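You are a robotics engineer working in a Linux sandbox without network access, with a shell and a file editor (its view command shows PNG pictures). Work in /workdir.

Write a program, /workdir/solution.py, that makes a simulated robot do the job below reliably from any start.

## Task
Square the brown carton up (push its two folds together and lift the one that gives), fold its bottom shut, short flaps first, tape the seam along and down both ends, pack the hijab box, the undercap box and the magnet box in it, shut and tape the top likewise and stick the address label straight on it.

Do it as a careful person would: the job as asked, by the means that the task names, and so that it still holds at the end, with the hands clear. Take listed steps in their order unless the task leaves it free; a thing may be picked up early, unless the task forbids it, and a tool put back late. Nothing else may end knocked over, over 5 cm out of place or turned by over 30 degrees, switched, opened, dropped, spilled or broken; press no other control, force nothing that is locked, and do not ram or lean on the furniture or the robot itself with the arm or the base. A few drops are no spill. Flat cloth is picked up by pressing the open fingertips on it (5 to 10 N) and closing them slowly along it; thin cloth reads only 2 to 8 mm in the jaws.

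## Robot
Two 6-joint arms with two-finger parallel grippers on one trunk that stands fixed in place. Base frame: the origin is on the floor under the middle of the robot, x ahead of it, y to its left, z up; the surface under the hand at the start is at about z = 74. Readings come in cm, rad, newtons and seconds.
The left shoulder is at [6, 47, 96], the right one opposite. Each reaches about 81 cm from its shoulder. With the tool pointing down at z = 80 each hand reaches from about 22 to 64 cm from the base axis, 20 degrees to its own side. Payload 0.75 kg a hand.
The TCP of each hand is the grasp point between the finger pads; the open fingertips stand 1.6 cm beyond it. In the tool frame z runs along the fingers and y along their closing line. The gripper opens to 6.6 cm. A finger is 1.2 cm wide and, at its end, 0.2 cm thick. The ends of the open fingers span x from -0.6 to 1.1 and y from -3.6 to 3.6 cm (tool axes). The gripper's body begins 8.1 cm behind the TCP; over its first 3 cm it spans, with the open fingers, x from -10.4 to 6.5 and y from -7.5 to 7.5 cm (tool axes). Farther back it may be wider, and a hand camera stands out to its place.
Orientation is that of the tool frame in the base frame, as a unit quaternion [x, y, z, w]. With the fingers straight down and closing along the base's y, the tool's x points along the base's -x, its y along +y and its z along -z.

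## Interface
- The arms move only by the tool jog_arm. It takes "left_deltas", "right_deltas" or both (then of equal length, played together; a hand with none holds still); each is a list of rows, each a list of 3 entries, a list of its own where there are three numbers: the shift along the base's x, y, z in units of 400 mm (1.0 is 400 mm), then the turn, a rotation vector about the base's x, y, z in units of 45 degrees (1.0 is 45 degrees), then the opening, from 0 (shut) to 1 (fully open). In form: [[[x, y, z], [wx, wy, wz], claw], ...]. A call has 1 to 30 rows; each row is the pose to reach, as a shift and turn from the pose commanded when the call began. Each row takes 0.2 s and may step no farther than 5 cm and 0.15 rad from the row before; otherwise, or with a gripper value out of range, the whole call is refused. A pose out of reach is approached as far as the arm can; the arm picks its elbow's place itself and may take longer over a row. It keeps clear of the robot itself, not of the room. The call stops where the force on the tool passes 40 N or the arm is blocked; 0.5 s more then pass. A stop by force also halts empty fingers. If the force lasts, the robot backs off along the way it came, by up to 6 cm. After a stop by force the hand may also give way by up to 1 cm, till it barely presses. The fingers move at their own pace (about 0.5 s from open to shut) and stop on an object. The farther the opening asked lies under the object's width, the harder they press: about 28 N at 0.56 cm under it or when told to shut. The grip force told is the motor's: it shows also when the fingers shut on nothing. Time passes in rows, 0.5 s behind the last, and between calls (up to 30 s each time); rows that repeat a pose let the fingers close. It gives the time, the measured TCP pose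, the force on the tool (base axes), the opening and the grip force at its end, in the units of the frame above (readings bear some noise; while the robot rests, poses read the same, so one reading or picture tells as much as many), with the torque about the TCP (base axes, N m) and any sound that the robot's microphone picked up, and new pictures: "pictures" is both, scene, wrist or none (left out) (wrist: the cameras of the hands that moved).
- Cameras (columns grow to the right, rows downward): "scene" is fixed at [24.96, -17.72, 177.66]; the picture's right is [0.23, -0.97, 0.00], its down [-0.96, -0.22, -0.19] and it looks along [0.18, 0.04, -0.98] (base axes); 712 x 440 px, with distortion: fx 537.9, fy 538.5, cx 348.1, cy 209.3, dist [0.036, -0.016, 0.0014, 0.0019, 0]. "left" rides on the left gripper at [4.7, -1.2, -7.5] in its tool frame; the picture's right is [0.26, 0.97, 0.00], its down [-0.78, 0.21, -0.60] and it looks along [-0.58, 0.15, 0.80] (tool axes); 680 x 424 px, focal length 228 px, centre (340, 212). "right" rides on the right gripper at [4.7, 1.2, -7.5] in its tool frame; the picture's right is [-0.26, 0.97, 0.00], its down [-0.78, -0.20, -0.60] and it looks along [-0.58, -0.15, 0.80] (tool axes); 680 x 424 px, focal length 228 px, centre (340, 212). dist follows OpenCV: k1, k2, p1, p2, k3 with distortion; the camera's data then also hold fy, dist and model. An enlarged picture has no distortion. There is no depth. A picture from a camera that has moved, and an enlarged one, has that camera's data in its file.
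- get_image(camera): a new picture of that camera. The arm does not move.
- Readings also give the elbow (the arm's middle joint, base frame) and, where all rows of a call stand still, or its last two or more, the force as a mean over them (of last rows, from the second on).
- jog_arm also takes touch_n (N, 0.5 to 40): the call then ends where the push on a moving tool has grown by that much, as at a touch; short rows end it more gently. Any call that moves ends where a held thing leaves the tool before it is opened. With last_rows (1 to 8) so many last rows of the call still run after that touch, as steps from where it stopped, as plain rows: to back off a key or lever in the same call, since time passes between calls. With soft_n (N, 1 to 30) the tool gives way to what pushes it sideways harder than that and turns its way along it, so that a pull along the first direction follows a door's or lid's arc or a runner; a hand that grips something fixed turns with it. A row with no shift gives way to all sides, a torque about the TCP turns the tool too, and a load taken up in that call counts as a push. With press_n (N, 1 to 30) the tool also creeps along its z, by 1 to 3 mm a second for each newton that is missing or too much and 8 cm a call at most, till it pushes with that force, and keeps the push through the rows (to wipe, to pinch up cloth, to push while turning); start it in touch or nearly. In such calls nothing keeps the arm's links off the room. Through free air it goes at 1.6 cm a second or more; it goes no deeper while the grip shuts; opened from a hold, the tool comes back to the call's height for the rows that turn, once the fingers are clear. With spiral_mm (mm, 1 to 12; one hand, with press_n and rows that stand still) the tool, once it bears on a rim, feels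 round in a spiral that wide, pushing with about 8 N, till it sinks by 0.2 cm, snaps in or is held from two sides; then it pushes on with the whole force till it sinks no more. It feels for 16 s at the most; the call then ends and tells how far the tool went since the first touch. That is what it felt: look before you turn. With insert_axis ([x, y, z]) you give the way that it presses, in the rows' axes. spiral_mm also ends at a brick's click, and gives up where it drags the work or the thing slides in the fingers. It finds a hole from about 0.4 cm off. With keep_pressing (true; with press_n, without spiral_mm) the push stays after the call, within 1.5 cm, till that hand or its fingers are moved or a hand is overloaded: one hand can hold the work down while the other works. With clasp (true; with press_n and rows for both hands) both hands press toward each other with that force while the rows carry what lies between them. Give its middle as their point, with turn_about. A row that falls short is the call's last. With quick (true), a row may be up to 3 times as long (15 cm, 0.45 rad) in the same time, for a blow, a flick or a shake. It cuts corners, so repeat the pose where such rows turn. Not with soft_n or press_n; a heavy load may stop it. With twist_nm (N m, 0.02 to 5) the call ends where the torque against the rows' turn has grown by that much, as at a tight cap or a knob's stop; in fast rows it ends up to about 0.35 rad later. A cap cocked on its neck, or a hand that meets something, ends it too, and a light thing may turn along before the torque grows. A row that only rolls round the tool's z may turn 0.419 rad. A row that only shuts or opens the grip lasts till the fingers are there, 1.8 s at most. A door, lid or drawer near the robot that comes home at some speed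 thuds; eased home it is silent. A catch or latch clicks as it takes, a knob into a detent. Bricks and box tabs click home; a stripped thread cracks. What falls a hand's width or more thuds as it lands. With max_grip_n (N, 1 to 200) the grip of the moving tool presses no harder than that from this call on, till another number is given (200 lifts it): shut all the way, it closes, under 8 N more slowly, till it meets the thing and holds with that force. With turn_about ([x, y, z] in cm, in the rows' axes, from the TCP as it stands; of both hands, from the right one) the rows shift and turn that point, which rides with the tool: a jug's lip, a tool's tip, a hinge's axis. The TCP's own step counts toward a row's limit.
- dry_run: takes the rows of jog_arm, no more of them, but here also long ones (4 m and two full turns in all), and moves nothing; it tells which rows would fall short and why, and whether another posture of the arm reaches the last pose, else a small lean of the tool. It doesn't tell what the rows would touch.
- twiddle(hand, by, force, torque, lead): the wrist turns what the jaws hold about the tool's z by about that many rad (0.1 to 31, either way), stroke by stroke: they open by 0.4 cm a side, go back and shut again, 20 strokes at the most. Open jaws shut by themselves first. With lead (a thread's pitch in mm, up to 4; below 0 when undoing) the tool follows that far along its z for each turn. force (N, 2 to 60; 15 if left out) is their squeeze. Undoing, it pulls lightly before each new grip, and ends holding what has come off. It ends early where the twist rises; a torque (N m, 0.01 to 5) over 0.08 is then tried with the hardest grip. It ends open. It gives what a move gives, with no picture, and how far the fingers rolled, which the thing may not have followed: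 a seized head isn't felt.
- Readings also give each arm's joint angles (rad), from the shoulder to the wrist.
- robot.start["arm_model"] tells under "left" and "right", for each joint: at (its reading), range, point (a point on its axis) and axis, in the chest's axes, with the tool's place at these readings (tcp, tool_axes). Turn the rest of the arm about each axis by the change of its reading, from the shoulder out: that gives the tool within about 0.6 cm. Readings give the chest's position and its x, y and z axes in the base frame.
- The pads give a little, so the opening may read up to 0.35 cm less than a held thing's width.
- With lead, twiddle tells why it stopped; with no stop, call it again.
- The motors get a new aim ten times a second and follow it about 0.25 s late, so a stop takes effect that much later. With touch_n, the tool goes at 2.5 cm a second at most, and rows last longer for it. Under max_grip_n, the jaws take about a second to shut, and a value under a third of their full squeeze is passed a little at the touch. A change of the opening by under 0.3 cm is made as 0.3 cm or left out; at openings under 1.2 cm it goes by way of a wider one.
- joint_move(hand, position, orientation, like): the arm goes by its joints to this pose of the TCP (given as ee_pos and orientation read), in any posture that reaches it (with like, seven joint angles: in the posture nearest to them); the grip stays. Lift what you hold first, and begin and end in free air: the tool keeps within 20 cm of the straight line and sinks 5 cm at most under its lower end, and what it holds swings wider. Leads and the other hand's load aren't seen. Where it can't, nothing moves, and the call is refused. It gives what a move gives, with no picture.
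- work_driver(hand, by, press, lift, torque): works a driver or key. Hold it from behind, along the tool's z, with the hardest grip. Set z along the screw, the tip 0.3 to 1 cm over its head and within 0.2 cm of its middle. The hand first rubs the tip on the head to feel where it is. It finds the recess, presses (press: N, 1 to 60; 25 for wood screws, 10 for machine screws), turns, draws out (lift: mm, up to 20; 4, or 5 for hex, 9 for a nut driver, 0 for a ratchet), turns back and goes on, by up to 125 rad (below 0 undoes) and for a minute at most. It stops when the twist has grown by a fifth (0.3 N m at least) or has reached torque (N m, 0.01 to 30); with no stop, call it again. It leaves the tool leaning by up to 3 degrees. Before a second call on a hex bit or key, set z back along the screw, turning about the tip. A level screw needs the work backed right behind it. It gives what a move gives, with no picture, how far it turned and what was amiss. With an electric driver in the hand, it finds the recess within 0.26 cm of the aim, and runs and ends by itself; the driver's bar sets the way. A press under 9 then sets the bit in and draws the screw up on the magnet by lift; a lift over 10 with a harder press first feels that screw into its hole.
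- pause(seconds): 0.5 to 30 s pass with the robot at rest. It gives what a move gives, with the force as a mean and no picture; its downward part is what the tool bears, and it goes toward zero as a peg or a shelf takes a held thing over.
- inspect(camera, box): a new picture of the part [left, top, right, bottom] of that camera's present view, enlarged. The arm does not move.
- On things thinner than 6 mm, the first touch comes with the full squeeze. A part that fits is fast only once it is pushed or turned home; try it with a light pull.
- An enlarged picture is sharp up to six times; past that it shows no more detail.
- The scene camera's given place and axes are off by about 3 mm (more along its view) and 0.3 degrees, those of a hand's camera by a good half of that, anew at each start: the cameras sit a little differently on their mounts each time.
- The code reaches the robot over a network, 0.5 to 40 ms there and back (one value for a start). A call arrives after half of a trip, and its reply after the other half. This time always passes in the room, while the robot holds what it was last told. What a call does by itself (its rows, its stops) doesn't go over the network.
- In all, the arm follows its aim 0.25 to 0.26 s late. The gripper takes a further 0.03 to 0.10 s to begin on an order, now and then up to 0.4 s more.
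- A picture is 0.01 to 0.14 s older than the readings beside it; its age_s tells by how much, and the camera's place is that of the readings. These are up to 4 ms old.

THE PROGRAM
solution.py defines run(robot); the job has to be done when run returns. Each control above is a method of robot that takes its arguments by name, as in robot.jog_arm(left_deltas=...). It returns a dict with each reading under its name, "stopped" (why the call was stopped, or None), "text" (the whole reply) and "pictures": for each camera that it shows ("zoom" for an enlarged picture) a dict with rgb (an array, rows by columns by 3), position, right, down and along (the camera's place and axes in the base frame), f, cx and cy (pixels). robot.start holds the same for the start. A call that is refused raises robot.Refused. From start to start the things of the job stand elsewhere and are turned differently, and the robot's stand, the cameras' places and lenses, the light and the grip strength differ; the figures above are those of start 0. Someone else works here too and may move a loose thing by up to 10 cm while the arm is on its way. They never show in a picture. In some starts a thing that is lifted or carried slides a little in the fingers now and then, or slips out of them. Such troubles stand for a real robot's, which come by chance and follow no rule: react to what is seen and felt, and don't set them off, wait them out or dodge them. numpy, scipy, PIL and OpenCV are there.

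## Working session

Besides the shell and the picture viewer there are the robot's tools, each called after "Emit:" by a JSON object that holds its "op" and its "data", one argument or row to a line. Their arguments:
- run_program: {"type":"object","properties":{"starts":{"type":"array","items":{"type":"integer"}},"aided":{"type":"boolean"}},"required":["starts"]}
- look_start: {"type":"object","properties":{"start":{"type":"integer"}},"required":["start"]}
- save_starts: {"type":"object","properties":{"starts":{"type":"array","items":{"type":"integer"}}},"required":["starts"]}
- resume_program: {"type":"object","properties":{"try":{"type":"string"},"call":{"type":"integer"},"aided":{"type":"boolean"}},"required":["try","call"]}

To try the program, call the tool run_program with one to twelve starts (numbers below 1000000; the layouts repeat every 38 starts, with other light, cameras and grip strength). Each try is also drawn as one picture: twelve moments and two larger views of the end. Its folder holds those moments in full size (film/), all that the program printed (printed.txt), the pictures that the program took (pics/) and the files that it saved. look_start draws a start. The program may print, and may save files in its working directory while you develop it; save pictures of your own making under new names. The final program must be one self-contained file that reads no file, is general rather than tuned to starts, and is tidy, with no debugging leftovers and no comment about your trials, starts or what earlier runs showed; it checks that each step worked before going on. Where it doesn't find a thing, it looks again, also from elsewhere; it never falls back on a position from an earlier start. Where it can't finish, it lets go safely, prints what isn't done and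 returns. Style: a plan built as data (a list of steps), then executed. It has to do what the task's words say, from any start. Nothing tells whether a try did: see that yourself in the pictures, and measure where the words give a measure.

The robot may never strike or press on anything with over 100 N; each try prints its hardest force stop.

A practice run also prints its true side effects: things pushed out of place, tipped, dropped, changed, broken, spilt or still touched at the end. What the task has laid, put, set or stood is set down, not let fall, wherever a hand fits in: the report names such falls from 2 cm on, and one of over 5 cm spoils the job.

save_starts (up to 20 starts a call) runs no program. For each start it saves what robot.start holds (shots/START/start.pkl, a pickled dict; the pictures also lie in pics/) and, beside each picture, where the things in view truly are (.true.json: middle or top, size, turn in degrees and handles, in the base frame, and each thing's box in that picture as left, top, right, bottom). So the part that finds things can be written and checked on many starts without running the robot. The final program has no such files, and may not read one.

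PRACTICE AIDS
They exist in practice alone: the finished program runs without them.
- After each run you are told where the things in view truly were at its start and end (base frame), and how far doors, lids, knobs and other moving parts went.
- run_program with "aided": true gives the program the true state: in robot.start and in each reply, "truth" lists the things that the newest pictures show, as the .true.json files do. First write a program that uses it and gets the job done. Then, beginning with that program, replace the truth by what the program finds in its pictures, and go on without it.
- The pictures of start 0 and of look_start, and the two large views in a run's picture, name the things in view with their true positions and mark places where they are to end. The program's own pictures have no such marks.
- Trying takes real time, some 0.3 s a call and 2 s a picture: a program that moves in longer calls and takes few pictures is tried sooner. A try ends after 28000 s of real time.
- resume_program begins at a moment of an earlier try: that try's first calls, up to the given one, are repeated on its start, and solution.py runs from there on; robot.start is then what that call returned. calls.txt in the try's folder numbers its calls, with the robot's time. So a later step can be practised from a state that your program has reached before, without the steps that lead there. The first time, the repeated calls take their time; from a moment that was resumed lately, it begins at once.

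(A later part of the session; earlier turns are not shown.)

```bash
cd /workdir && cat src/60_tape.py src/70_parking.py
```

```text
# --------------------------------------------------------------------------------------------
# Taping
# --------------------------------------------------------------------------------------------

GUN_HOLD = Pose(vec(-3.4, -1.8, -0.3), lean(X, 7, 180))
GUN_WEIGHT = 4.5
GUN_EXTENT = np.array([(along, across, up) for up in (-GUN_MIDDLE, GUN_MIDDLE) for along, across in
                       ((-15.5, -1.8), (-9, -1.8), (0, 5), (8, 5.5), (16, 0), (16, -6.5), (8, -6.5))])
ROLLER_RADIUS = 1.2
TAPE_WIDTH, TAIL = 4.8, 5.0
ROLLING_FORCE = 4.5

# The degrees by which the handle has twisted for each cm that it has forced the fingers apart.
PRYING = 50


def in_hand(points):
    """Points of the gun in the axes of the tool that holds it."""
    return (points - GUN_HOLD.p) @ GUN_HOLD.R


def gun_grasp(place):
    """The right hand on the lying gun's handle, turned a little if its wrist needs that."""
    def pose(twist):
        return Pose(place.world(GUN_HOLD.p + GUN_MIDDLE * Z), turn(Z, twist) @ place.axes @ GUN_HOLD.R)

    return max(map(pose, (0, 3.5, -3.5, 7, -7)),
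               key=lambda pose: min(0.0, best_posture('right', [moved(pose, 8 * Z), pose])[1]))


def holds_gun(job):
    return 1.5 < job.right.opening < 4.0


def take_gun(job):
    body, arm = job.body, job.right
    for _ in range(4):
        find_gun(job)
        grasp = gun_grasp(job.gun)
        body.reach(arm, moved(grasp, 14 * Z)._replace(grip=0.9), grasp)
        body.shift(arm, -7 * Z)
        body.settle(arm)
        seen = fit_gun(job.wrist_view(arm), job.gun, 2, 6)
        if seen and seen.near(job.gun, 1.5, 5, 360):
            grasp = gun_grasp(job.gun)
            body.go(arm, grasp, speed=1.5)
            body.settle(arm)
            body.go(arm, Pose(grip=0), hold=4, max_grip_n=200)
            arm.carry(in_hand(GUN_ROLLER), GUN_WEIGHT, in_hand(2 * X), in_hand(GUN_EXTENT))
            body.shift(arm, 4 * Z, speed=1, hold=3, may_stop=True)
            if holds_gun(job):
                body.shift(arm, 18 * Z - 6 * X, speed=2)
                return
            arm.empty()
            body.go(arm, Pose(grip=0.9), hold=3)
        body.shift(arm, 10 * Z)
    raise Trouble('the tape gun does not come up')


def put_gun_back(job):
    body, arm, grasp = job.body, job.right, gun_grasp(job.gun)
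    body.reach(arm, moved(grasp, 20 * Z - 6 * X), grasp)
    body.go(arm, moved(grasp, 4 * Z))
    body.settle(arm)
    arm.point = arm.centre
    for height in np.arange(2.4, -2, -0.6):
        body.go(arm, moved(grasp, height * Z), speed=0.7)
        if arm.lag()[2] < -0.5:
            break
    arm.empty()
    body.go(arm, arm.pose, Pose(grip=0.9), hold=2)
    body.go(arm, moved(arm.goal, -8 * arm.goal.R[:, 2]), moved(arm.goal, 20 * Z))


def gun_upright(place, tilt):
    """The tool's axes for the gun on its way along the carton, with its top tilted ahead."""
    return turn(place.n, -tilt) @ np.column_stack([-Z, place.u, -place.n]) @ GUN_HOLD.R


class Roller:
    """The gun's roller, feeling its way over the carton.

    Points are in the carton's axes, from the middle of its top.
    """

    def __init__(self, job):
        self.job, self.arm, self.place, self.top = job, job.right, job.carton, job.rim + 0.2
        self.handle, self.lead, self.push = self.arm.opening, ZERO, ROLLING_FORCE
        self.cut, self.taped = False, set()

    def pose(self, tilt, point, push=ZERO):
        return self.arm.at(self.place.world(point + self.top * Z), gun_upright(self.place, tilt), 0,
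                           self.place.axes @ push)

    def force(self):
        return self.arm.force(free=self.place.n) @ self.place.axes

    def pried(self):
        """By what angle the load has twisted the handle between the fingers."""
        return PRYING * max(0.0, self.arm.opening - self.handle)

    def at(self):
        pose = self.arm.pose
        swing = np.cross(pose.R[:, 2], pose.R @ self.arm.point) @ self.place.axes
        swing *= math.copysign(math.radians(self.pried()), swing @ self.force())
        return self.place.local(self.arm.place()) - self.top * Z + swing

    def learn(self, error):
        """Notes that the roller is farther than it was taken to be by that much."""
        self.arm.point = self.arm.point + self.place.axes @ error @ self.arm.pose.R

    def go(self, tilt, point, push=ZERO):
        self.job.body.go(self.arm, self.pose(tilt, point + self.lead, push), speed=1.2, spin=0.06)
        self.cut |= 'snap' in self.job.body.heard
        if not holds_gun(self.job):
            raise Trouble('the tape gun has slipped out of the fingers')
        return point - self.at()

    def hover(self, tilt, point):
        """Comes to a point in the air, against the pull of the tape."""
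        for _ in range(4):
            off = self.go(tilt, point)
            self.lead = np.clip(self.lead + 0.8 * off, -2.5, 2.5)
            if norm(off) < 0.5:
                return

    def sight(self):
        """Learns where the roller is from the tape that runs to it, as the scene camera shows it."""
        along, across, up = self.at()
        guess = self.place.shifted(along, across)
        band = slab((-ROLLER_RADIUS, 4.1), (-TAPE_WIDTH / 2, TAPE_WIDTH / 2), self.top + up + 0.8)
        seen, score = Edges(self.job.zoom(guess.at(2, 0, self.top), 9)).fit([band], guess, 2.5, 6)
        if score > 0.4:
            self.learn(guess.local(seen.at()))

    def press(self, tilt, point, normal):
        """Rolls to a point on a face, and presses on it as hard as the fingers allow."""
        self.lead = self.lead - (self.lead @ normal) * normal
        for _ in range(5):
            off, force = self.go(tilt, point, -self.push * normal), self.force() @ normal
            deep, give = off @ normal, self.arm.give(self.place.axes @ normal)
            self.lead = np.clip(self.lead + 0.6 * (off - deep * normal), -2.5, 2.5)
            if 'rip' in self.job.body.heard:
                self.taped.add(tuple(normal))
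            if self.cut:
                return
            if force < 2 and self.pried() < 1:
                self.learn(0.6 * normal)
                continue
            missing = min(ROLLING_FORCE - force, (3.5 - self.pried()) / 2.5)
            self.learn(np.clip(deep, -0.6, 0.6) * normal)
            self.push = float(np.clip(self.push + missing - np.clip(deep, -0.6, 0.6) / give, 2, 9))
            if missing < 1.2 and norm(off) < 1.2:
                return
        raise Trouble('the tape gun does not bear on the carton')


def easiest(hand, options):
    """The first of these paths that an arm follows easily, or else the easiest."""
    return max(options, key=lambda path: min(0.05, best_posture(hand, path)[1]))


def holding_paths(place, top):
    """The left hand's ways onto both long flaps near their end, and from there onto the far one."""
    def path(first, second):
        both, far = place.at(-6.5, 0, top), place.at(-3, 5.9, top)
        ahead, aside = lean(place.u, first), lean(heading(place.yaw - 55), second)
        return [tip_at(both + 12 * Z - 3 * place.u, ahead, 1), tip_at(both, ahead, 1),
                tip_at(both + 5 * Z - 3 * place.u, ahead, 0),
                tip_at(far + 5 * Z - 6 * place.u + 2 * place.n, aside, 0), tip_at(far, aside, 0)]

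    return easiest('left', [path(*tilts) for tilts in ((45, 50), (30, 35), (30, 25), (20, 20))])


def press_down(job, arm, pose, force):
    job.body.go(arm, moved(pose, 1.5 * Z)._replace(push=-4 * Z), speed=1.5)
    job.body.go(arm, pose._replace(push=-force * Z), speed=1)


def run_tape(job):
    """Holds the long flaps shut and draws one strip up one end, along the seam and down the other."""
    body, left, right, roller = job.body, job.left, job.right, Roller(job)
    holding, out = holding_paths(job.carton, roller.top), END + ROLLER_RADIUS
    body.reach(left, *holding)
    confirm_carton(job)
    body.go(left, moved(holding[1], 7.5 * Z))
    body.settle(left)
    press_down(job, left, holding[1], 10)
    body.reach(right, *(roller.pose(tilt, vec(along, 0, up)) for tilt, along, up in (
        (-25, out + 4, 8), (-25, out, -TAIL), (10, 3, 1.2), (56, -out, 1.2), (32, -out, -TAIL))))
    roller.hover(-25, vec(out + 3, 0, 1))
    roller.sight()
    roller.hover(-25, vec(out + 1, 0, -TAIL))
    for up in (-TAIL, -3.2, -1.7):
        roller.press(-25, vec(out, 0, up), X)
    roller.go(-25, vec(out + 0.3, 0, 2.4))
    roller.hover(5, vec(END - 1.5, 0, 2.4))
    for along in (END - 1.5, 6.5, 3):
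        roller.press(8, vec(along, 0, ROLLER_RADIUS), Z)
    body.go(left, moved(holding[1], Z)._replace(push=ZERO), *holding[2:4], moved(holding[4], 3 * Z))
    body.settle(left)
    press_down(job, left, holding[4], 10)
    for along, tilt in ((0, 22), (-3, 36), (-6, 48), (-8.3, 52), (1.3 - END, 52)):
        roller.press(tilt, vec(along, 0, ROLLER_RADIUS), Z)
    roller.go(52, vec(-out - 0.8, 0, 1.6))
    roller.hover(56, vec(-out - 0.6, 0, -2))
    for tilt, up in ((56, -2), (54, -3.3), (46, -4.2), (39, -4.8), (33, -5.4), (28, -6)):
        roller.press(tilt, vec(-out, 0, up), -X)
        if roller.cut:
            break
    whole = roller.cut and up < -4 and len(roller.taped) == 3
    roller.go(tilt, vec(-out - 2.5, 0, up))
    body.shift(right, 14 * Z, speed=2)
    body.go(left, moved(holding[4], Z)._replace(push=ZERO), moved(holding[3], 4 * Z))
    job.stand_clear(arms=[left])
    if not whole:
        raise Trouble('the tape did not run in one piece from end to end')


def tape_on_seam(view, place, top):
    """Whether the top differs in colour from the bare card on both sides of the seam, all along it."""
    def colours(across):
        points = place.world(grid((1 - END, END - 1), (across - 0.2, across + 0.2), top, 1))
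        return np.stack([view.sample(view.log[..., channel], points).mean(axis=1) for channel in range(3)], 1)

    log('   seam', [rnd(100 * np.linalg.norm(colours(0.8 * side) - colours(5.5 * side), axis=1)[::2]) for side in (1, -1)])
    return all((np.linalg.norm(colours(0.8 * side) - colours(5.5 * side), axis=1) > 0.08).mean() > 0.85
               for side in (1, -1))


def tape_seam(job):
    shift_carton(job, job.standing, 3, 4)
    take_gun(job)
    run_tape(job)
    put_gun_back(job)
    find_carton(job, SHUT)
    job.find('tape along the seam', lambda view: tape_on_seam(view, job.carton, job.rim + 0.2),
             job.carton.at(up=job.rim), 13)
# --------------------------------------------------------------------------------------------
# Making room: the boxes wait where they are out of the way and can be taken to be packed
# --------------------------------------------------------------------------------------------

# How far the fingers are tilted along the box, and how far along it they hold it.
Grasp = namedtuple('Grasp', 'tilt along')
SPREAD = 34


def on_box(box, grasp, place=Place(0, 0, 0)):
    return Pose(place.at(grasp.along, 0, box.size[2] - 0.6), lean(place.u, grasp.tilt), 1)


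def packing_grasp(box):
    """The grasp that keeps the hand's camera inside the wall when the box lies across the carton."""
    return Grasp(22, min(3.0, box.size[0] / 2 - 3.2))


def descent_points(pose):
    return np.vstack([outer_points(moved(pose, up * Z)) for up in (0, 5)])


def can_reach(job, pose, without, spare=0.4):
    """Whether the left hand can come down to a pose."""
    if slack('left', pose) < 3.5:
        return False
    points = descent_points(pose)
    return (job.room.clearance(points, without) > spare and points[:, 2].min() > TABLE + 0.2
            and best_posture('left', [moved(pose, 6 * Z), pose])[1] > -0.03)


def possible_grasps(job, box, place, without):
    """The grasps that take a box from a place, each with the way round that it goes with."""
    far = box.size[0] / 2 - 2.2
    for spare, tilt, along, way in itertools.product((1.0, 0.4), (0, 15, -15, 28, -28, 40), (0, -far, far),
                                                     place.both_ways()):
        if can_reach(job, on_box(box, Grasp(tilt, along), way), without, spare):
            yield Grasp(tilt, along), way


def footprint(box):
    length, width, _ = box.size
    return grid((-length / 2, length / 2), (-width / 2, width / 2), 1, 1.4).reshape(-1, 3)


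def drag_plan(job, box):
    """The shut fingers' pose on a box and a shift that brings it to where it can be grasped, or None."""
    start = job.boxes[box]
    home = bearing(SHOULDER['left'] - start.at())
    for length, turned in itertools.product((4, 7, 10, 13), (0, 30, -30, 60, -60, 90, -90, 130, -130)):
        shift = length * heading(home + turned)
        end = Place(*(start.at() + shift)[:2], start.yaw)
        swept = np.vstack([start.toward(end, share).world(footprint(box)) for share in (0.3, 0.6, 1)])
        if (job.room.clearance(swept, [box.name]) < 0.6 or job.room.elbow_room(swept).min() < 0.5
                or not any(possible_grasps(job, box, end, [box.name]))):
            continue
        for tilt, roll, swing in itertools.product((20, 35, 48), (0, 90, -90), (0, 20, -20)):
            pose = tip_at(start.at(up=box.size[2]), lean(-heading(home + swing), tilt, roll), 0)
            if all(can_reach(job, moved(pose, share * shift), [box.name]) for share in (0, 0.5, 1)):
                return pose, shift
    return None


def open_carton(place):
    return Block(place, 2 * END, 2 * (SIDE + FLAP * sin_cos(SPREAD)[0]), UPRIGHT + FLAP)


def needed_points(job):
    """The low points that the carton and the hands take up until the boxes are packed."""
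    points = [standing_points(job, job.standing)]
    if job.rim is None:
        slide = [job.carton.toward(job.squaring, share) for share in np.linspace(0, 1, 6)]
        points += [squaring_points(job, job.squaring)] + [flat_points(place) for place in slide]
    points = np.vstack(points)
    return points[points[:, 2] < TABLE + 4.8]


class Spots:
    """The places where a box could wait if it were the only one: its own first, then the roomiest."""

    def __init__(self, job, box):
        room, needed = job.room, spatial.cKDTree(needed_points(job)[:, :2])
        hold = on_box(box, packing_grasp(box))
        self.body, self.hand = Place(0, 0, 0).world(footprint(box)), descent_points(hold)
        self.places = np.array(job.boxes[box].both_ways() + list(itertools.product(
            np.arange(26.5, 58), np.arange(6, 42), range(0, 360, 15))))
        self.spare = np.full(len(self.places), 1.0)
        self._need(4.0, [hold.p - WRIST_TO_TCP * hold.R[:, 2]],
                   lambda wrists: ARM_LENGTH - np.linalg.norm(wrists - SHOULDER['left'], axis=-1))
        self._need(0.5, self.body, room.elbow_room)
        self._need(0.7, self.body, partial(room.distances, without=MOVABLE))
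        self._need(1.0, self.body, lambda points: needed.query(points[..., :2])[0])
        self._need(1.0, self.hand, partial(block_distance, open_carton(job.standing)))
        self._need(0.5, self.hand, partial(room.distances, without=MOVABLE))
        own = (self.places[:, :2] == job.boxes[box][:2]).all(axis=1)
        away = np.linalg.norm(self.places[:, :2] - job.standing[:2], axis=1)
        self.places = self.places[np.argsort(-(9 * own + self.spare + away / 100))]

    def _world(self, points):
        (x, y, z), (middle_x, middle_y, yaw) = np.transpose(points), self.places.T[..., None]
        sin, cos = np.sin(np.radians(yaw)), np.cos(np.radians(yaw))
        return np.stack(np.broadcast_arrays(middle_x + x * cos - y * sin, middle_y + x * sin + y * cos, z),
                        axis=-1)

    def _need(self, least, points, distance):
        spare = np.minimum(self.spare, distance(self._world(points)).min(axis=1) - least)
        self.places, self.spare = self.places[spare > 0], spare[spare > 0]

    def clear_of(self, beside, under_hand):
        """Those that keep the box clear of some blocks, and the hand that takes it of others."""
        good = np.ones(len(self.places), bool)
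        for blocks, points, least in ((beside, self.body, 1.2), (under_hand, self.hand, 0.7)):
            for block in blocks:
                good &= block_distance(block, self._world(points)).min(axis=1) > least
        return [Place(*place) for place in self.places[good]]


def parking_plan(job, spots, settled):
    """Moves that bring all boxes to spots where none blocks the hand's way to another, or None.

    settled holds the pose from which each box that already has its spot will be taken.
    """
    for box in [box for box in spots if box not in settled]:
        start, tried, order = job.boxes[box], [], BOXES.index(box)
        grasps = list(itertools.islice(possible_grasps(job, box, start, [box.name]), 6))
        hands = np.vstack([descent_points(settled[other]) for other in BOXES[:order] if other in settled]
                          + [ZERO])
        for goal in spots[box].clear_of(
                [job.room.blocks[other.name] for other in job.boxes if other != box],
                [job.room.blocks[other.name] for other in BOXES[order:] if other in settled]):
            stays, hold = goal.near(start, 0.01, 0.01), on_box(box, packing_grasp(box), goal)
            if len(tried) == 7 or not (stays or grasps):
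                break
            if (any(goal.near(place, 4, 35) for place in tried)
                    or block_distance(Block(goal, *box.size), hands).min() < 0.7
                    or best_posture('left', [moved(hold, 6 * Z), hold])[1] < 0.05):
                continue
            moves = ((box, grasp, way, end) for grasp, way in grasps for end in goal.both_ways()
                     if can_reach(job, on_box(box, grasp, end), [box.name]))
            moves = [] if stays else list(itertools.islice(moves, 1))
            if stays or moves:
                tried.append(goal)
                note_box(job, box, goal)
                rest = parking_plan(job, spots, {**settled, box: hold})
                note_box(job, box, start)
                if rest is not None:
                    return moves + rest
    return [] if len(settled) == len(spots) else None
```

```bash
cd /workdir && cat src/75_boxes.py src/80_label.py src/90_plan.py
```

```text
# --------------------------------------------------------------------------------------------
# Moving and packing the boxes
# --------------------------------------------------------------------------------------------

BOX_WEIGHT, BOX_GRIP = 1.0, 20
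FLOOR = 0.35


def holds_box(job, box):
    return abs(job.left.opening - box.size[1] + 0.1) < 0.45


def look_closely(job, box, place):
    """The box's place as the left hand's camera sees it, if it is still about there."""
    seen = fit_box(job.wrist_view(job.left), box, place, 2, 8)
    return seen[0] if seen and seen[0].near(place, 1.6, 8) else None


def take_box(job, box, grasp, place):
    """Picks a box up. Gives the TCP's pose in the box's axes."""
    body, arm, pose = job.body, job.left, on_box(box, grasp, place)
    body.reach(arm, moved(pose, 7 * Z), pose)
    body.shift(arm, -2.5 * Z)
    body.settle(arm)
    place = look_closely(job, box, place)
    if not place:
        body.shift(arm, 5 * Z)
        raise Trouble(f'the {box.name} is no longer where it was')
    pose = on_box(box, grasp, place)
    body.go(arm, moved(pose, 3 * Z), speed=1)
    body.settle(arm)
    body.go(arm, pose, speed=1)
    if arm.lag()[2] < -0.9:
        body.shift(arm, 7 * Z)
        raise Trouble(f'the fingers do not get round the {box.name}')
    body.go(arm, Pose(grip=0), hold=7, max_grip_n=BOX_GRIP)
    hold = Pose(place.local(arm.pose.p) * (1, 0, 1), on_box(box, grasp).R)
    corners = np.vstack(cuboid(box.size)[1:])
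    arm.carry(-hold.p @ hold.R, BOX_WEIGHT, (box.size[2] / 2 * Z - hold.p) @ hold.R, (corners - hold.p) @ hold.R)
    del job.room.blocks[box.name]
    job.held = box, hold, place
    body.shift(arm, 7 * Z, speed=1.2, may_stop=True)
    if not holds_box(job, box):
        raise Trouble(f'the {box.name} does not come up')
    return hold


def hold_now(job, box, hold):
    """The TCP's pose in the axes of the held box, which may have slid between the fingers."""
    if not holds_box(job, box):
        raise Trouble(f'the {box.name} has slipped out of the fingers')
    (length, width, height), pose = box.size, job.left.pose
    axes, sideways = pose.R @ hold.R.T, turn(X, -90)
    view = job.wrist_view(job.left).seen_from(pose.p + axes @ (height / 2 * Z - hold.p), axes @ sideways.T)
    slid, score = Edges(view, box.colour).fit(cuboid((length, height, width), -width / 2), Place(0, 0, 0), 1.5, 12)
    if score < 0.3:
        return hold
    back = sideways @ slid.axes.T @ sideways.T
    return Pose(back @ (hold.p - vec(slid.x, 0, height / 2 + slid.y)) + height / 2 * Z, back @ hold.R)


def holding_at(hold, base, axes):
    """The pose that gives the held box these axes, with the middle of its base at a point."""
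    return Pose(base + axes @ hold.p, axes @ hold.R)


def let_go(job):
    job.left.empty()
    job.held = None
    job.body.go(job.left, job.left.pose, Pose(grip=1), hold=4)


def set_box_down(job, box, hold, goal):
    body, arm = job.body, job.left
    pose = holding_at(hold, goal.at(), goal.axes)
    body.reach(arm, moved(pose, 7 * Z), pose)
    pose = holding_at(hold_now(job, box, hold), goal.at(), goal.axes)
    body.go(arm, moved(pose, 5 * Z))
    body.settle(arm)
    body.go(arm, moved(pose, -0.5 * Z), speed=1)
    let_go(job)
    note_box(job, box, goal)
    body.shift(arm, 8 * Z, speed=2)


def drag_box(job, box, pose, shift):
    body, arm = job.body, job.left
    body.reach(arm, moved(pose, 6 * Z), pose, moved(pose, shift))
    body.go(arm, moved(pose, 3 * Z))
    body.settle(arm)
    if look_closely(job, box, job.boxes[box]):
        body.go(arm, pose, pose._replace(push=-5 * Z), speed=1)
        body.go(arm, moved(pose, shift)._replace(push=-5 * Z + 2 * unit(shift)), speed=0.8)
    body.go(arm, Pose(push=ZERO), Pose(arm.goal.p + 7 * Z), speed=2)


def make_room(job):
    """Brings the boxes out of the way of the work on the carton, and within reach to be packed."""
    for _ in range(7):
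        find_boxes(job)
        stuck = [box for box, place in job.boxes.items()
                 if not any(possible_grasps(job, box, place, MOVABLE[1:]))]
        drags = [(box, *drag) for box in stuck for drag in [drag_plan(job, box)] if drag]
        if drags:
            drag_box(job, *drags[0])
            continue
        moves = choose_parking(job, [box for box in job.boxes if box not in stuck])
        for box, grasp, start, goal in moves:
            set_box_down(job, box, take_box(job, box, grasp, start), goal)
        if not stuck:
            return
        if not moves:
            break
    raise Trouble('a box is out of reach')


def choose_parking(job, boxes):
    for job.standing in [job.carton] if job.rim else standing_places(job):
        moves = parking_plan(job, {box: Spots(job, box) for box in boxes}, {})
        if moves is not None:
            return moves
    raise Trouble('there is no room for the boxes beside the carton')


def packing_path(job, box, hold, level):
    """The held box's way down into the middle of the carton, where it lies across it.

    The hand leans as far as it must to reach, so that the box lands on its near lower edge.
    """
    place, half = job.carton, box.size[1] / 2

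    def pose(way, up):
        for angle in range(0, 41):
            axes = turn(-place.n, angle) @ way.axes
            edge = place.at(-half + 0.22 * min(max(angle - 17, 0), up * 3), 0, level + up)
            leaning = holding_at(hold, edge + half * turn(-place.n, angle) @ place.u, axes)
            if slack('left', leaning) > 3.6:
                break
        return leaning

    paths = [[pose(way, up) for up in np.linspace(20 - level, 0, 9)]
             for way in place._replace(yaw=place.yaw - 90).both_ways()]
    paths.sort(key=lambda path: abs(path[-1].R[:, 2] @ place.u))
    return max(paths, key=lambda path: min(-0.02, best_posture('left', path)[1]))


def pack(job, box):
    """Lays a box across the middle of the carton, on the boxes that are in it."""
    body, arm, grasp = job.body, job.left, packing_grasp(box)
    level = FLOOR + sum(other.size[2] for other in BOXES if other not in job.boxes)
    shift_carton(job, job.standing, 2.5, 5)
    for _ in range(2):
        find_box(job, box)
        ways = [way for way in job.boxes[box].both_ways()
                if can_reach(job, on_box(box, grasp, way), [box.name], 0.1)]
        if ways:
            break
        make_room(job)
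    else:
        raise Trouble(f'the hand cannot take the {box.name} to pack it')
    hold = take_box(job, box, grasp, ways[0])
    body.reach(arm, *packing_path(job, box, hold, level))
    confirm_carton(job)
    path = packing_path(job, box, hold_now(job, box, hold), level)
    body.go(arm, *path[:3], speed=1.5)
    body.settle(arm, times=2)
    body.go(arm, *path[3:], moved(path[-1], -0.4 * Z), speed=0.8)
    let_go(job)
    body.go(arm, *path[-2::-1], speed=1.5)
    across = job.carton._replace(yaw=job.carton.yaw + 90)
    seen, _ = job.find(f'{box.name} in the carton', lambda view: fit_box(view, box, across, 3, 15, level),
                       across.at(up=level), 12)
    log('   packed', rnd(job.carton.local(seen.at())), round(seen.yaw - across.yaw))
    del job.boxes[box]
# --------------------------------------------------------------------------------------------
# The label
# --------------------------------------------------------------------------------------------

LABEL_HOLD = 1.6
LABEL_SPOT = (-0.5, 2.7)
RUBBING_FORCE = 8

# Where the label's far end hangs, from the fingertips that hold it.
LABEL_DROOP = vec(6.6, 0, -6.0)


def fit_label(view, guess, up, reach):
    place, score = Edges(view, WHITE).fit(label_face(up), guess, reach, 4 * reach)
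    return place if score > 0.35 else None


def take_label(job):
    """Pinches the label's free end and peels it off its feeder."""
    body, arm = job.body, job.left
    find_label(job)
    label = job.label

    def path(tilt, roll):
        return [tip_at(label.at(along + LABEL_HOLD - LABEL_SIZE[0] / 2, 0, FEEDER_HEIGHT + up),
                       lean(label.u, tilt, roll), 0.5) for along, up in ((-5.5, 7), (-4, 0), (0, 0))]

    paths = [path(tilt, roll) for tilt in (68, 60, 52) for roll in (-90, 90)]
    roomy = [poses for poses in paths if min(
        job.room.clearance(outer_points(pose), ['label', 'feeder']) for pose in poses) > 0.8]
    above, before, pinch = easiest('left', roomy or paths[-2:])
    body.reach(arm, above, before, pinch)
    body.go(arm, before)
    body.settle(arm)
    seen = fit_label(job.look(), label, FEEDER_HEIGHT, 2)
    if not seen or not seen.near(label, 1.2, 5):
        body.go(arm, above)
        raise Trouble('the label is no longer where it was')
    body.go(arm, pinch, speed=1)
    body.settle(arm)
    body.go(arm, Pose(grip=0), hold=5, max_grip_n=200)
    arm.carry(TIP * Z, 0.0, ZERO, (label.axes @ LABEL_DROOP @ pinch.R)[None])
    job.held = 'label'
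    body.go(arm, *(Pose(pinch.p + along * label.u + up * Z) for along, up in ((0, 1.5), (-2.6, 5), (-9.6, 12))),
            speed=1)


def hanging_label(view, tip, yaw):
    """The place of the far end of the label that hangs from the fingertips, or None."""
    end, back = vec(0, LABEL_SIZE[1] / 2, tip[2] - TABLE + LABEL_DROOP[2]), vec(-1, 0, 1)
    corners = [end * (1, side, 1) for side in (1, -1)]
    edges = [np.array(corners)] + [np.array([corner, corner + back]) for corner in corners]
    place, score = Edges(view, WHITE).fit(edges, Place(*tip[:2], yaw).shifted(LABEL_DROOP[0]), 3.5, 20)
    return place if score > 0.5 else None


def dab(job, arm, pose):
    """Lifts the fingertips and presses them down on a spot."""
    job.body.go(arm, Pose(arm.goal.p * (1, 1, 0) + (pose.p[2] + 1.5) * Z, push=ZERO),
                moved(pose, 1.5 * Z), speed=2)
    for _ in range(3):
        job.body.go(arm, pose._replace(push=-RUBBING_FORCE * Z), speed=1)
        deep = arm.lag()[2]
        pose = moved(pose, -deep * Z)
        if abs(deep) < 0.25:
            break


def stick_label(job):
    """Lays the label on the carton, pins its far end, lets go and presses it down all over."""
    body, left, right, top = job.body, job.left, job.right, job.rim + 0.2
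    spot = job.carton.shifted(*LABEL_SPOT)

    def holding(place, along, up, grip=0):
        return tip_at(place.at(along, 0, top + up), lean(place.u, 68, -90), grip)

    def pressing(along, grip, up=0.0):
        return tip_at(spot.at(along, 0, top + up), lean(-spot.u, 25), grip)

    hand = spot
    body.reach(left, holding(hand, -1, 12), holding(hand, -3, 1.6))
    confirm_carton(job)
    for _ in range(3):
        body.go(left, holding(hand, -1, 8.5), speed=2)
        body.settle(left)
        end = hanging_label(job.zoom(spot.at(up=top), 13), left.place(), hand.yaw)
        if not end:
            raise Trouble('the label does not hang from the fingers')
        log('   hanging', rnd(spot.local(end.at())), round(end.yaw - spot.yaw, 1))
        askew, aside = wrap(end.yaw - spot.yaw), spot.local(end.at())[1]
        if abs(askew) < 1.2 and abs(aside) < 0.4:
            break
        hand = hand.shifted(0, (LABEL_DROOP[0] - 1) * sin_cos(askew)[0] - aside)._replace(yaw=hand.yaw - askew)
    body.go(left, *(holding(hand, along, up) for along, up in ((-1, 6.5), (-2, 4.5), (-2.7, 2.8), (-3, 1.6))),
            speed=1)
    body.reach(right, pressing(4.6, 0.5, 8), pressing(-4.8, 0.5))
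    body.go(right, pressing(4.6, 0.5, 3))
    body.settle(right)
    dab(job, right, pressing(4.6, 0.5))
    left.empty()
    job.held = None
    body.go(left, Pose(grip=0.15), hold=2)
    body.go(left, holding(hand, -7, 1.6, 0.15), holding(hand, -13, 4, 0.15), holding(hand, -15, 12, 0.15), speed=1)
    for grip, sense in ((0.3, -1), (0.9, 1)):
        for along in sense * np.linspace(-4.8, 4.8, 5):
            dab(job, right, pressing(along, grip))
    body.go(right, Pose(push=ZERO), pressing(4.8, 0.9, 10))


def label_carton(job):
    if job.held:
        find_carton(job)
    else:
        shift_carton(job, job.standing, 4, 8)
        take_label(job)
    stick_label(job)


def check_label(job):
    find_carton(job)
    spot = job.carton.shifted(*LABEL_SPOT)
    label = job.find('label', lambda view: fit_label(view, spot, job.rim + 0.2, 4), spot.at(up=job.rim), 13)
    log('   label', rnd(job.carton.local(label.at())), round(label.yaw - spot.yaw, 1))
    if not label.near(spot, 3, 5):
        raise Trouble('the label is not straight')
# --------------------------------------------------------------------------------------------
# The plan
# --------------------------------------------------------------------------------------------

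Step = namedtuple('Step', 'what action tries', defaults=(4,))

PLAN = [
    Step('find the things', survey, 2),
    Step('move the boxes out of the way', make_room, 6),
    Step('square the carton up', square_up),
    Step('stand the carton bottom up', stand_bottom_up),
    Step('fold the short bottom flaps', fold_short_flaps),
    Step('fold the long bottom flaps', fold_long_flaps),
    Step('tape the bottom', tape_seam),
    Step('turn the carton over', turn_over),
    Step('spread the long top flaps', spread_long_flaps),
    *(Step(f'pack the {box.name}', partial(pack, box=box)) for box in BOXES),
    Step('fold the short top flaps', fold_short_flaps),
    Step('fold the long top flaps', fold_long_flaps),
    Step('tape the top', tape_seam),
    Step('stick the label on', label_carton),
    Step('see that the label is straight', check_label, 2),
]


def back_off(job):
    """Takes the low hands off whatever they touch: back along the fingers, and then up."""
    low = {arm: arm.pose._replace(push=ZERO) for arm in job.body.arms if arm.place()[2] < TABLE + 27}
    if low:
        back = {arm: moved(pose, 1.5 * Z - 3 * pose.R[:, 2]) for arm, pose in low.items()}
        job.body.move([back], speed=1.5, may_stop=True)
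        job.body.move([{arm: Pose(arm.goal.p + 12 * Z) for arm in low}], speed=2.5, may_stop=True)


def put_things_down(job):
    """Puts the tape gun or a box that a hand still holds back where it was taken from."""
    if len(job.right.extent) and holds_gun(job):
        put_gun_back(job)
    job.right.empty()
    if job.held not in (None, 'label'):
        if holds_box(job, job.held[0]):
            set_box_down(job, *job.held)
        else:
            let_go(job)
    if job.held is None:
        job.left.empty()


def attempt(job, action):
    """Runs an action. Gives what went wrong, or None."""
    try:
        action(job)
    except (Trouble, job.robot.Refused) as trouble:
        return str(trouble)
    return None


def carry_out(job, step):
    for _ in range(step.tries):
        trouble = attempt(job, step.action)
        if trouble is None:
            return True
        print(f'Trying to {step.what}: {trouble}.')
        for remedy in (back_off, put_things_down):
            attempt(job, remedy)
    return False


def run(robot):
    job, undone = Job(robot), list(PLAN)
    while undone and carry_out(job, undone[0]):
        undone.pop(0)
    attempt(job, Job.stand_clear)
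    print('Not done: ' + '; '.join(step.what for step in undone) + '.' if undone else 'All done.')
```

```bash
cd /workdir && cat build.py lg && ls dev && cat dev/harness.py dev/full.py; nproc; free -g
```

```text
#!/usr/bin/env python3
"""build.py final | dev FILE"""
import sys,glob
src='\n\n'.join(open(f).read().rstrip('\n')+'\n' for f in sorted(glob.glob('/workdir/src/[0-9]*.py')))
if sys.argv[1]=='dev':
    src+='\n\n'+open('/workdir/dev/harness.py').read()+'\n\n'+open(sys.argv[2]).read()
open('/workdir/solution.py','w').write(src); compile(src,'solution.py','exec'); print(len(src.split('\n')),'lines')
#!/bin/bash
# lg [run-prefix] [width] : log of the newest (or named) run
d=$(ls -d /workdir/runs/${1:-}* | tail -1); echo $d; cat $d/log.txt | grep -v "^== saved" | grep -Ev '^ +!! call [0-9]+ +heard: (rip)$' | sed -E "s/; the commanded pose is now the measured one//g; s/ \(the readings are from after the stop\)//g; s/the force on the tool passed its limit at 40 N/F40/g; s/'//g; s/\.0\b//g; s/, / /g; s/fit_standing_carton/stand/; s/fit_lying_carton/lying/; s/fit_flat_carton/flat/; s/ \w+: 0\b//g; s/ [0-9.]+s$//; s/ 0?[0-9]+:[0-9]+:[0-9]+$//" | cut -c1-${2:-170}
__pycache__
crop.py
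fr.py
fr2.py
full.py
harness.py
kin.py
layouts.py
lib0.py
lib1.py
load.py
mont.py
r1.py
r2.py
r3.py
r4.py
r5.py
r6.py
st.py
t1.py
t10.py
t11.py
t12.py
t13.py
t14.py
t15.py
t16.py
t17.py
t18.py
t19.py
t2.py
t20.py
t21.py
t22.py
t23.py
t24.py
t25.py
t26.py
t27.py
t28.py
t29.py
t3.py
t30.py
t31.py
t32.py
t4.py
t40.py
t41.py
t42.py
t43.py
t44.py
t45.py
t5.py
t50.py
t6.py
t7.py
t8.py
views.py
vis0.py
x_flap.py
x_gun.py
x_open.py
x_pack.py
x_tape.py
x_work.py
import pickle,time,json,sys,traceback,os,glob
np.set_printoptions(precision=2, suppress=True, linewidth=160)
LOGF=None
def log(*a):
    global LOGF
    LOGF=LOGF or open('log.txt','w'); print(*a,file=LOGF,flush=True)
class Proxy:
    def __init__(s,robot,calls=0): s._r=robot; s.start=robot.start; s.Refused=robot.Refused; s.calls=calls; s.truth={}; s.time=robot.start.get('time',0); s._note(robot.start)
    def _note(s,r):
        if r.get('truth'):
            s.newest=r['truth']
            for t in r['truth']: s.truth[t['name']]=dict(t,call=s.calls)
        s.time=r.get('time',s.time)
    def __getattr__(s,name):
        f=getattr(s._r,name)
        def call(**k):
            s.calls+=1; r=f(**k); s._note(r)
            x=' | '.join(l for l in r['text'].split('\n') if l and not l.startswith(('time','left_','right_','chest','left joints allow','right joints allow','stop')))
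            if name in('jog_arm','joint_move','pause') and (r.get('stopped') or x): log(f'   !! call {s.calls}',r.get('stopped') or '',x[:200])
            return r
        return call
def pack_state(o):
    return o
def save_job(job,tag):
    r=job.robot; job.robot=job.body.robot=None; wm=job.body.__dict__.pop('move',None)
    mod=sys.modules.get(Job.__module__)
    try:
        import io
        class P(pickle.Pickler):
            def persistent_id(s,o):
                if isinstance(o,type) and globals().get(o.__name__) is o and o.__module__==Job.__module__: return o.__name__
                if callable(o) and getattr(o,'__name__',None) and globals().get(o.__name__) is o and getattr(o,'__module__',None)==Job.__module__: return o.__name__
        with open(f'state_{tag}.pkl','wb') as f: P(f).dump((r.calls,job))
    finally:
        job.robot=job.body.robot=r
        if wm: job.body.move=wm
    log(f'== saved {tag} call {r.calls} t={r.time:.0f}')
def load_job(robot,run,tag):
    class U(pickle.Unpickler):
        def persistent_load(s,n): return globals()[n]
    d=sorted(glob.glob(f'/workdir/runs/{run}*'))[0]
    calls,job=U(open(f'{d}/state_{tag}.pkl','rb')).load()
    job.robot=job.body.robot=Proxy(robot,calls); return job
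def tr(job,name):
    return job.robot.truth.get(name)

def truth_carton(job):
    o={t['name'][13:] or 'front wall':t for t in job.robot.newest if t['name'].startswith('brown') and 'centre' in t}
    ang={''.join(w[0] for w in k.split()):round(t['now']) for k,t in o.items() if 'now' in t}
    P=None; f=o.get('front wall')
    if f and f['centre'][2]<75: P=Place(*f['centre'][:2],f['yaw'])
    elif f and job.carton:
        yaw=job.carton.yaw+wrap(f['yaw']-job.carton.yaw,180); c=vec(*f['centre']); n=heading(yaw+90)
        P=Place(*(c+n*7.55*np.sign((job.carton.at()-c)@n))[:2],yaw)
    return P,ang,f and (f['centre'][2],f['tilt'])
def spy(name,show):
    f=globals()[name]
    def g(*a,**k):
        t=time.time(); r=f(*a,**k); log('  ',name,show(r,*a),f'{time.time()-t:.1f}s'); return r
    g.__name__=name; globals()[name]=g
JOB=[None]
def rnd(x): return None if x is None else np.round(np.array(x,float),1).tolist()
def keep(kind,view,**k):
    job=JOB[0]; os.makedirs('views',exist_ok=True)
    pickle.dump(dict(kind=kind,rgb=view.rgb,eye=view.eye,axes=view.axes,focal=view.focal,centre=view.centre,lens=view.lens,balance=view.balance,truth=job.robot.newest,**k),open(f'views/{job.robot.calls:04d}_{kind}.pkl','wb'))
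def spies(job):
    JOB[0]=job
    def tc(): P,a,z=truth_carton(job); return f'TRUE {rnd(P)} {a} {z}'
    def flat(r,view,*a): return f'{rnd(r)} TRUE {rnd(truth_carton(job)[0])}'
    def lying(r,view,guess,reach,angles): keep('lying',view,guess=tuple(guess),reach=reach,angles=list(angles),true=rnd(truth_carton(job)[0])); return f'{r and (rnd(r[0]),r[1])} {tc()}'
    def standing(r,view,rim,guess,flaps,reach): keep('standing',view,rim=rim,guess=tuple(guess),flaps=tuple(flaps),reach=reach,true=rnd(truth_carton(job)[0])); return f'{r and (rnd(r[0]),tuple(r[1]))} {tc()}'
    spy('fit_flat_carton',flat); spy('fit_lying_carton',lying); spy('fit_standing_carton',standing)
def steps(job,*fs):
    for f in fs:
        name=getattr(f,'__name__',None) or f.func.__name__
        log('>>',name,f'call {job.robot.calls} t={job.robot.time:.0f}')
        try: f(job)
        except Exception as e:
            log(traceback.format_exc()[-700:]); print('FAILED',name,repr(e)); save_job(job,'fail'); return False
        save_job(job,f'{job.robot.calls}')
    return True
def watch(job,fn):
    m=job.body.move
    def move(*a,**k):
        r=m(*a,**k); fn(); return r
    job.body.move=move
def wrist_zoom(job,arm,point,px=60):
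    v=job.wrist_view(arm); c=v.project(point); b=np.r_[c-(px*1.6,px),c+(px*1.6,px)]; b=np.clip(b,0,np.r_[v.size,v.size])
    job.robot.inspect(camera=arm.hand,box=b.round().astype(int).tolist())
class Done(Exception): pass

def walls(job):
    return {''.join(w[0] for w in (t['name'][13:] or 'f w').split()):(rnd(t['centre']),round(t.get('yaw',0)),round(t.get('tilt',0)),round(t.get('now',0))) for t in job.robot.newest if t['name'].startswith('brown') and 'centre' in t and ('wall' in t['name'] or t['name']=='brown carton')}
def chop(job,fn,n=3):
    m=job.body.move
    def move(w,**k):
        r=True
        for i in range(0,len(w),n):
            r=m(w[i:i+n],**k); fn()
            if not r: break
        return r
    job.body.move=move
def nosweep(job):
    s=job.body._sweep
    def sweep_(*a):
        m=job.body.__dict__.pop('move',None); s(*a)
        if m: job.body.move=m
    job.body._sweep=sweep_
def roller_true(job,place,top):
    t=next((t for t in job.robot.newest if t['name']=='red tape gun'),None)
    if not t or not t.get('handles'): return None
    c=vec(*t['centre']); d=unit(c-vec(*t['handles'][0])); n=place.n; w=unit(-n+d*(d@n)); a=turn(w,-10.9)@d; l=np.cross(w,a)
    return rnd(place.local(c+14.2*a-5*l)-top*Z),round(math.degrees(math.asin(a@place.u))),round(math.degrees(math.asin(a@n)))
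def trace_roller(job,pics=True):
    g=Roller.go
    def go(s,tilt,point,push=ZERO):
        r=g(s,tilt,point,push); t=''
        if pics:
            job.robot.get_image(camera='scene'); P,ang,_=truth_carton(job); P=P or s.place
            t=f"TRUE {roller_true(job,P,s.top)}"
        log('   go',job.robot.calls,rnd(point),tilt,round(norm(push),1),'at',rnd(s.at()),'lead',rnd(s.lead),'pt',rnd(s.arm.point-in_hand(GUN_ROLLER)),'F',rnd(s.force()),'pry',round(s.pried()),t,job.body.heard)
        return r
    Roller.go=go
    si=Roller.sight
    def sight(s): p=s.arm.point; si(s); log("   sight",rnd(s.arm.point-p))
    Roller.sight=sight
def eye_at(job,arm,eye,target,px=None):
    best=max((best_posture(arm.hand,[p])[1],i,p) for i,top in enumerate((Z,X,-X,Y,-Y,-Z+0.01*X)) for p in [camera_pose(arm.hand,eye,target,top)._replace(grip=1)] if job.room.clearance(outer_points(p))>1.5 and outer_points(p)[:,2].min()>TABLE+1.5)
    log('eye',best[:2]); job.body.reach(arm,best[2]); job.body.go(arm,Pose())
    if px: wrist_zoom(job,arm,target,px)
    else: job.wrist_view(arm)
def show_tape(job):
    top=job.rim+.2; P=job.carton
    job.stand_clear(); job.zoom(P.at(0,0,top),10)
    for arm,s in((job.left,-1),(job.right,1)):
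        if not len(arm.extent): eye_at(job,arm,P.at(s*24,0,top+8),P.at(s*11.3,0,top-2),90)
    job.stand_clear()

def truth_box(job,box):
    t=next((t for t in job.robot.newest if t['name']==box.name),None)
    return t and (rnd(t['centre']),t['yaw'],t.get('tilt'))
def instrument():
    global attempt, carry_out
    att,co=attempt,carry_out
    def attempt(job,action):
        def logged(job):
            try: action(job)
            except Exception as e:
                log(f'XX call {job.robot.calls}',repr(e),' < '.join(f'{f.name}:{f.lineno}' for f in traceback.extract_tb(e.__traceback__)[:0:-1][:5])); raise
        return att(job,logged)
    def carry_out(job,step):
        i=PLAN.index(step); save_job(job,f's{i}'); log('>>',i,step.what,f'call {job.robot.calls} t={job.robot.time:.0f}',time.strftime('%H:%M:%S'))
        if i>=STOP[0]: raise Done
        return co(job,step)
    spy('look_closely',lambda r,job,box,place:f'{box.name} {rnd(r)} exp {rnd(place)} TRUE {truth_box(job,box)}')
    spy('hold_now',lambda r,job,box,hold:f'slid {rnd(r.p-hold.p)} {rnd(np.degrees(rotvec(r.R@hold.R.T)))} open {job.left.opening}')
STOP=[99]
def go_on(job,first=0,stop=99):
    STOP[0]=stop; spies(job); instrument(); undone=PLAN[first:]
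    try:
        while undone and carry_out(job,undone[0]): undone.pop(0)
    except Done: return
    attempt(job,Job.stand_clear); print('UNDONE',undone[0].what) if undone else print('ALL DONE'); log('END',[s.what for s in undone][:1],job.robot.time,time.strftime('%H:%M:%S'))
def gun_in_hand(job,pic=False):
    job.robot.get_image(camera='scene'); t=next((t for t in job.robot.newest if t['name']=='red tape gun'),None)
    if pic or not t: job.robot.get_image(camera='right'); t=t or next((t for t in job.robot.newest if t['name']=='red tape gun'),None)
    p=job.right.pose
    if not t or not t.get('handles'): log('   gun not seen',job.right.opening); return
    c=(vec(*t['centre'])-p.p)@p.R; h=(vec(*t['handles'][0])-p.p)@p.R; d=c-h
    log('   gun',job.robot.calls,'centre',rnd(c),'handle',rnd(h),'droop',round(math.degrees(math.atan2(d[2],abs(d[0])))),'open',job.right.opening,'tilt',t['tilt'])
def run(robot):
    job=Job(Proxy(robot)); trace_roller(job,False); go_on(job)
2
               total        used        free      shared  buff/cache   available
Mem:               3           0           3           0           0           3
Swap:              0           0           0
```

```bash
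cd /workdir && cp -r src src_bak3 && cat dev/t31.py dev/load.py dev/layouts.py dev/t50.py; ls runs | tail -20; du -sh runs shots; df -h /workdir | tail -1
```

```text
from load import *
import time
EDGE={1:30,15:30,29:30,31:30,26:35}
def mock(s):
    j=Job.__new__(Job); j.room=Room(); j.left,j.right='left','right'; j.boxes={}; j.rim=None; j.room.edge=EDGE.get(s,25)
    T=things(s); D={t['name']:t for t in T}; P=lambda t:Place(*t['centre'][:2],t['yaw'])
    if 'brown carton' in D: j.carton=P(D['brown carton'])
    else: j.carton=fit_flat_carton(View(pic(tucked().get(s) or f'/workdir/shots/{s}/pics/000_scene.png')),Place(42,-14,-90),16,42); print(j.carton)
    j.room.blocks['carton']=Block(j.carton.shifted(WIDTH/2),LENGTH+WIDTH,2*TUBE,1.3)
    l=P(D['address label']); j.label=l._replace(yaw=wrap(l.yaw+90,180))
    j.room.blocks['feeder']=Block(j.label.shifted(2.6),12,12,FEEDER_HEIGHT); j.room.blocks['label']=Block(j.label,*LABEL_SIZE,FEEDER_HEIGHT)
    if 'tape gun' in D: pass
    for b in BOXES: note_box(j,b,P(D[b.name]))
    by=next((t['centre'][1] for t in T if 'bracket' in t['name']),36)
    c=j.room.cells(); low=(c[...,1]>by-1.5)&(c[...,0]>j.room.edge+5)&(c[...,0]<j.room.edge+40)
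    j.room.chart(low,c[...,0]>70,~low&(c[...,0]>j.room.edge))
    return j
def outline_(im,place,l,w,col,P): cv2.polylines(im,[np.array([P(p) for p in place.world(slab((-l/2,l/2),(-w/2,w/2),0))])],True,col,1,cv2.LINE_AA)
if __name__=='__main__':
  ims=[]
  for s in (map(int,sys.argv[1:]) if sys.argv[1:] else range(38)):
    t0=time.time(); j=mock(s); j.squaring=squaring_place(j); o=f'{s:2} sq {j.squaring.y} '
    first=dict(j.boxes)
    for k in range(5):
      stuck=[b for b in BOXES if not any(possible_grasps(j,b,j.boxes[b],MOVABLE[1:]))]
      d=next(((b,d) for b in stuck for d in [drag_plan(j,b)] if d),None)
      if d: b,(p,sh)=d; o+=f'drag {b.name[0]} {sh[:2].round()} '; note_box(j,b,Place(*(j.boxes[b].at()+sh)[:2],j.boxes[b].yaw)); continue
      for j.standing in standing_places(j):
        need=needed_points(j); sp={b:Spots(j,b) for b in BOXES if b not in stuck}; plan=parking_plan(j,sp,{})
        o+=f'| {j.standing.y} '
        if plan is not None: break
      for b,g,w,e in plan or []: note_box(j,b,e); o+=f' {b.name[0]}{g.tilt} '
      if not stuck or not plan: break
    if plan is None or stuck: o+=' STUCK '+str([len(list(possible_grasps(j,b,j.boxes[b],[b.name]))) for b in BOXES])
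    im=np.full((180,240,3),255,np.uint8); P=lambda p:(int((50-p[1])*3.5),int((70-p[0])*3.5))
    im[j.room.free[(np.arange(180)[:,None]/-3.5*2+110).astype(int),(np.arange(240)[None]/-3.5*2+270).astype(int)]==0]=200
    for p in need: cv2.circle(im,P(p),1,(255,200,120),-1)
    for b in BOXES: outline_(im,first[b],*b.size[:2],(170,170,170),P)
    print(o,f'{time.time()-t0:.1f}s',flush=True)
    for b,col in zip(BOXES,((255,0,120),(0,160,0),(0,0,255))): outline_(im,j.boxes[b],*b.size[:2],col,P)
    f=j.room.blocks['feeder']; outline_(im,f.place,12,12,(0,0,0),P); cv2.putText(im,str(s),(3,14),0,.5,(0,0,0),1); ims.append(im)
  sheet(ims,7)
import glob,pickle,json,sys
import numpy as np
np.set_printoptions(precision=2, suppress=True, linewidth=160)
for _f in sorted(glob.glob('/workdir/src/[0-9]*.py')): exec(compile(open(_f).read(),_f,'exec'))
from PIL import Image
sys.path.insert(0,'/workdir/dev')
from layouts import get,things
def start(s): return pickle.load(open(f'/workdir/shots/{s}/start.pkl','rb'))
def pic(f):
    c=json.load(open(f[:-4]+'.json')); c['rgb']=np.array(Image.open(f).convert('RGB')); return c
def draw(im,view,faces,place,col=(0,255,255),k=1):
    p,_=outline(faces,place.local(view.eye),300)
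    for u,v in view.project(place.world(p))*k:
        if 0<=u<im.shape[1]-1 and 0<=v<im.shape[0]-1: im[int(v+.5),int(u+.5)]=col
def sheet(ims,cols,size=None,f='/workdir/v/a.png'):
    size=size or ims[0].shape[1::-1]; ims=[cv2.resize(i if i.ndim==3 else np.dstack([i]*3),size,interpolation=cv2.INTER_AREA) for i in ims]
    ims+=[0*ims[0]]*(-len(ims)%cols); Image.fromarray(np.vstack([np.hstack(ims[i:i+cols]) for i in range(0,len(ims),cols)])).save(f)
def log(*a): print(*a)
def tucked():
    o={}
    for d in sorted(glob.glob('/workdir/runs/06[79]*')+glob.glob('/workdir/runs/070*')):
        o[int(d.split('start')[1])]=sorted(glob.glob(d+'/pics/*scene.png'))[1]
    return o
def ortho(v,pts): return np.dstack([v.sample(v.rgb[...,k].astype(np.float32),pts) for k in range(3)]).astype(np.uint8)[::-1,::-1]
import json,glob,pickle,numpy as np,cv2,math
def things(s):
    o={}
    for f in sorted(glob.glob(f'/workdir/shots/{s}/pics/*.true.json')):
        for t in json.load(open(f))['things']:
            o[(t['name'],tuple(t.get('centre',t.get('top'))))]=t
    return list(o.values())
def get(s,n):
    for t in things(s):
        if t['name']==n: return t
if __name__=='__main__':
    k=2.1; W,H=int(125*k),int(75*k)
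    im=np.full((H*7,W*6,3),255,np.uint8)
    names=set()
    for s in range(38):
        ox,oy=(s%6)*W,(s//6)*H
        P=lambda x,y:(int(ox+(55-y)*k),int(oy+(88-x)*k))
        cv2.rectangle(im,(ox,oy),(ox+W,oy+H),(0,0,0),1); cv2.putText(im,str(s),(ox+3,oy+12),0,.45,(0,0,0))
        cv2.line(im,P(26,55),P(26,-70),(200,200,200)); cv2.line(im,P(20,0),P(80,0),(220,220,220))
        for t in things(s):
            names.add(t['name'])
            if 'size' not in t or 'centre' not in t: continue
            c=np.array(t['centre'][:2]); a=math.radians(t.get('yaw',0)); u=np.array([math.cos(a),math.sin(a)]); n=np.array([-u[1],u[0]]); sx,sy=t['size'][:2]
            col={'hijab box':(180,120,255),'undercap box':(0,160,0),'magnet box':(255,0,0),'address label':(0,0,0),'tape gun':(0,0,255)}.get(t['name'],(150,150,150))
            if t['name']=='brown carton': c=c+7.5*u; sx,sy=37,25.3; col=(0,110,180)
            cv2.polylines(im,[np.array([P(*(c+u*sx/2*i+n*sy/2*j)) for i,j in((1,1),(1,-1),(-1,-1),(-1,1))])],True,col,1,cv2.LINE_AA)
    cv2.imwrite('/workdir/v/a.png',im); print(names)
from load import *
class A:
    def __init__(s,h): s.hand=h
def mk(place,rim):
    j=Job.__new__(Job); j.left,j.right=A('left'),A('right'); j.carton=place; j.rim=rim; return j
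def gunpath(place,rim):
    out=END+ROLLER_RADIUS; top=rim+.2; pt=in_hand(GUN_ROLLER)
    def pose(t,a,u): R=gun_upright(place,t); return Pose(place.world(vec(a,0,u+top))-R@pt,R,0)
    return [pose(*k) for k in((-25,out+3,1),(-25,out,-5),(-25,out,2.4),(5,END-1.5,2.4),(8,3,1.2),(36,-3,1.2),(52,-10,1.2),(52,-out-.8,1.6),(56,-out-.6,-2),(39,-out,-4.8),(28,-out,-6))]
def ev(hand,path):
    q,e=best_posture(hand,path); s=min(slack(hand,p) for p in path)
    Q=np.array(list(itertools.accumulate(path,lambda q,p:posture_near(hand,p,q),initial=q))); m=min((Q-JOINT_LOW).min(),(JOINT_HIGH-Q).min(),(Q[:,4]*np.sign(q[4])).min()-.1)
    return f'{s:4.1f}/{m:5.2f}'
def both(ws,j): return ' '.join(ev(a.hand,[w[a] for w in ws]) for a in(j.left,j.right))
def short(j,inward,up):
    def pose(side):
        way=side*j.carton.u; return tip_at(j.carton.at(0,3,j.rim-.35+up)+(inward-END+.2)*way,lean(j.carton.n,20),1)
    return each_side(j,pose)
if __name__=='__main__':
  for rim in(BOTTOM_UP,UPRIGHT):
    print('rim',rim,' tape | hold | short L R | long L R | shift L R')
    for P in [Place(x,y,w) for x,y in((38,-4),(38,-7),(38,-10),(40,-7),(40,-10),(42,-10)) for w in(-48,-54,-60,-66)]:
        j=mk(P,rim)
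        print(tuple(P),ev('right',gunpath(P,rim)),'|',ev('left',holding_paths(P,rim+.2)),'|',both([short(j,-7,10),short(j,1.4,-2.8)],j),'|',both([on_long_flaps(j,a,1,g) for a,g in((0 if rim>12 else -43,3.5),(45,0),(90,0))],j),'|',both([clasp(j,P,SHIFTING_HOLD,g) if rim>12 else cradle(j,P,g) for g in(0,4)],j))
090_start22
091_start22
092_start22
093_start22
094_start22
095_start22
096_start22
097_start22
098_start22
099_start22
100_start22
101_start22
102_start22
103_start1
103_start2
103_start3
103_start4
104_start4
105_start4
106_start4
2.3G	runs
145M	shots
/dev/vda        252G  3.9G   78G   5% /
```

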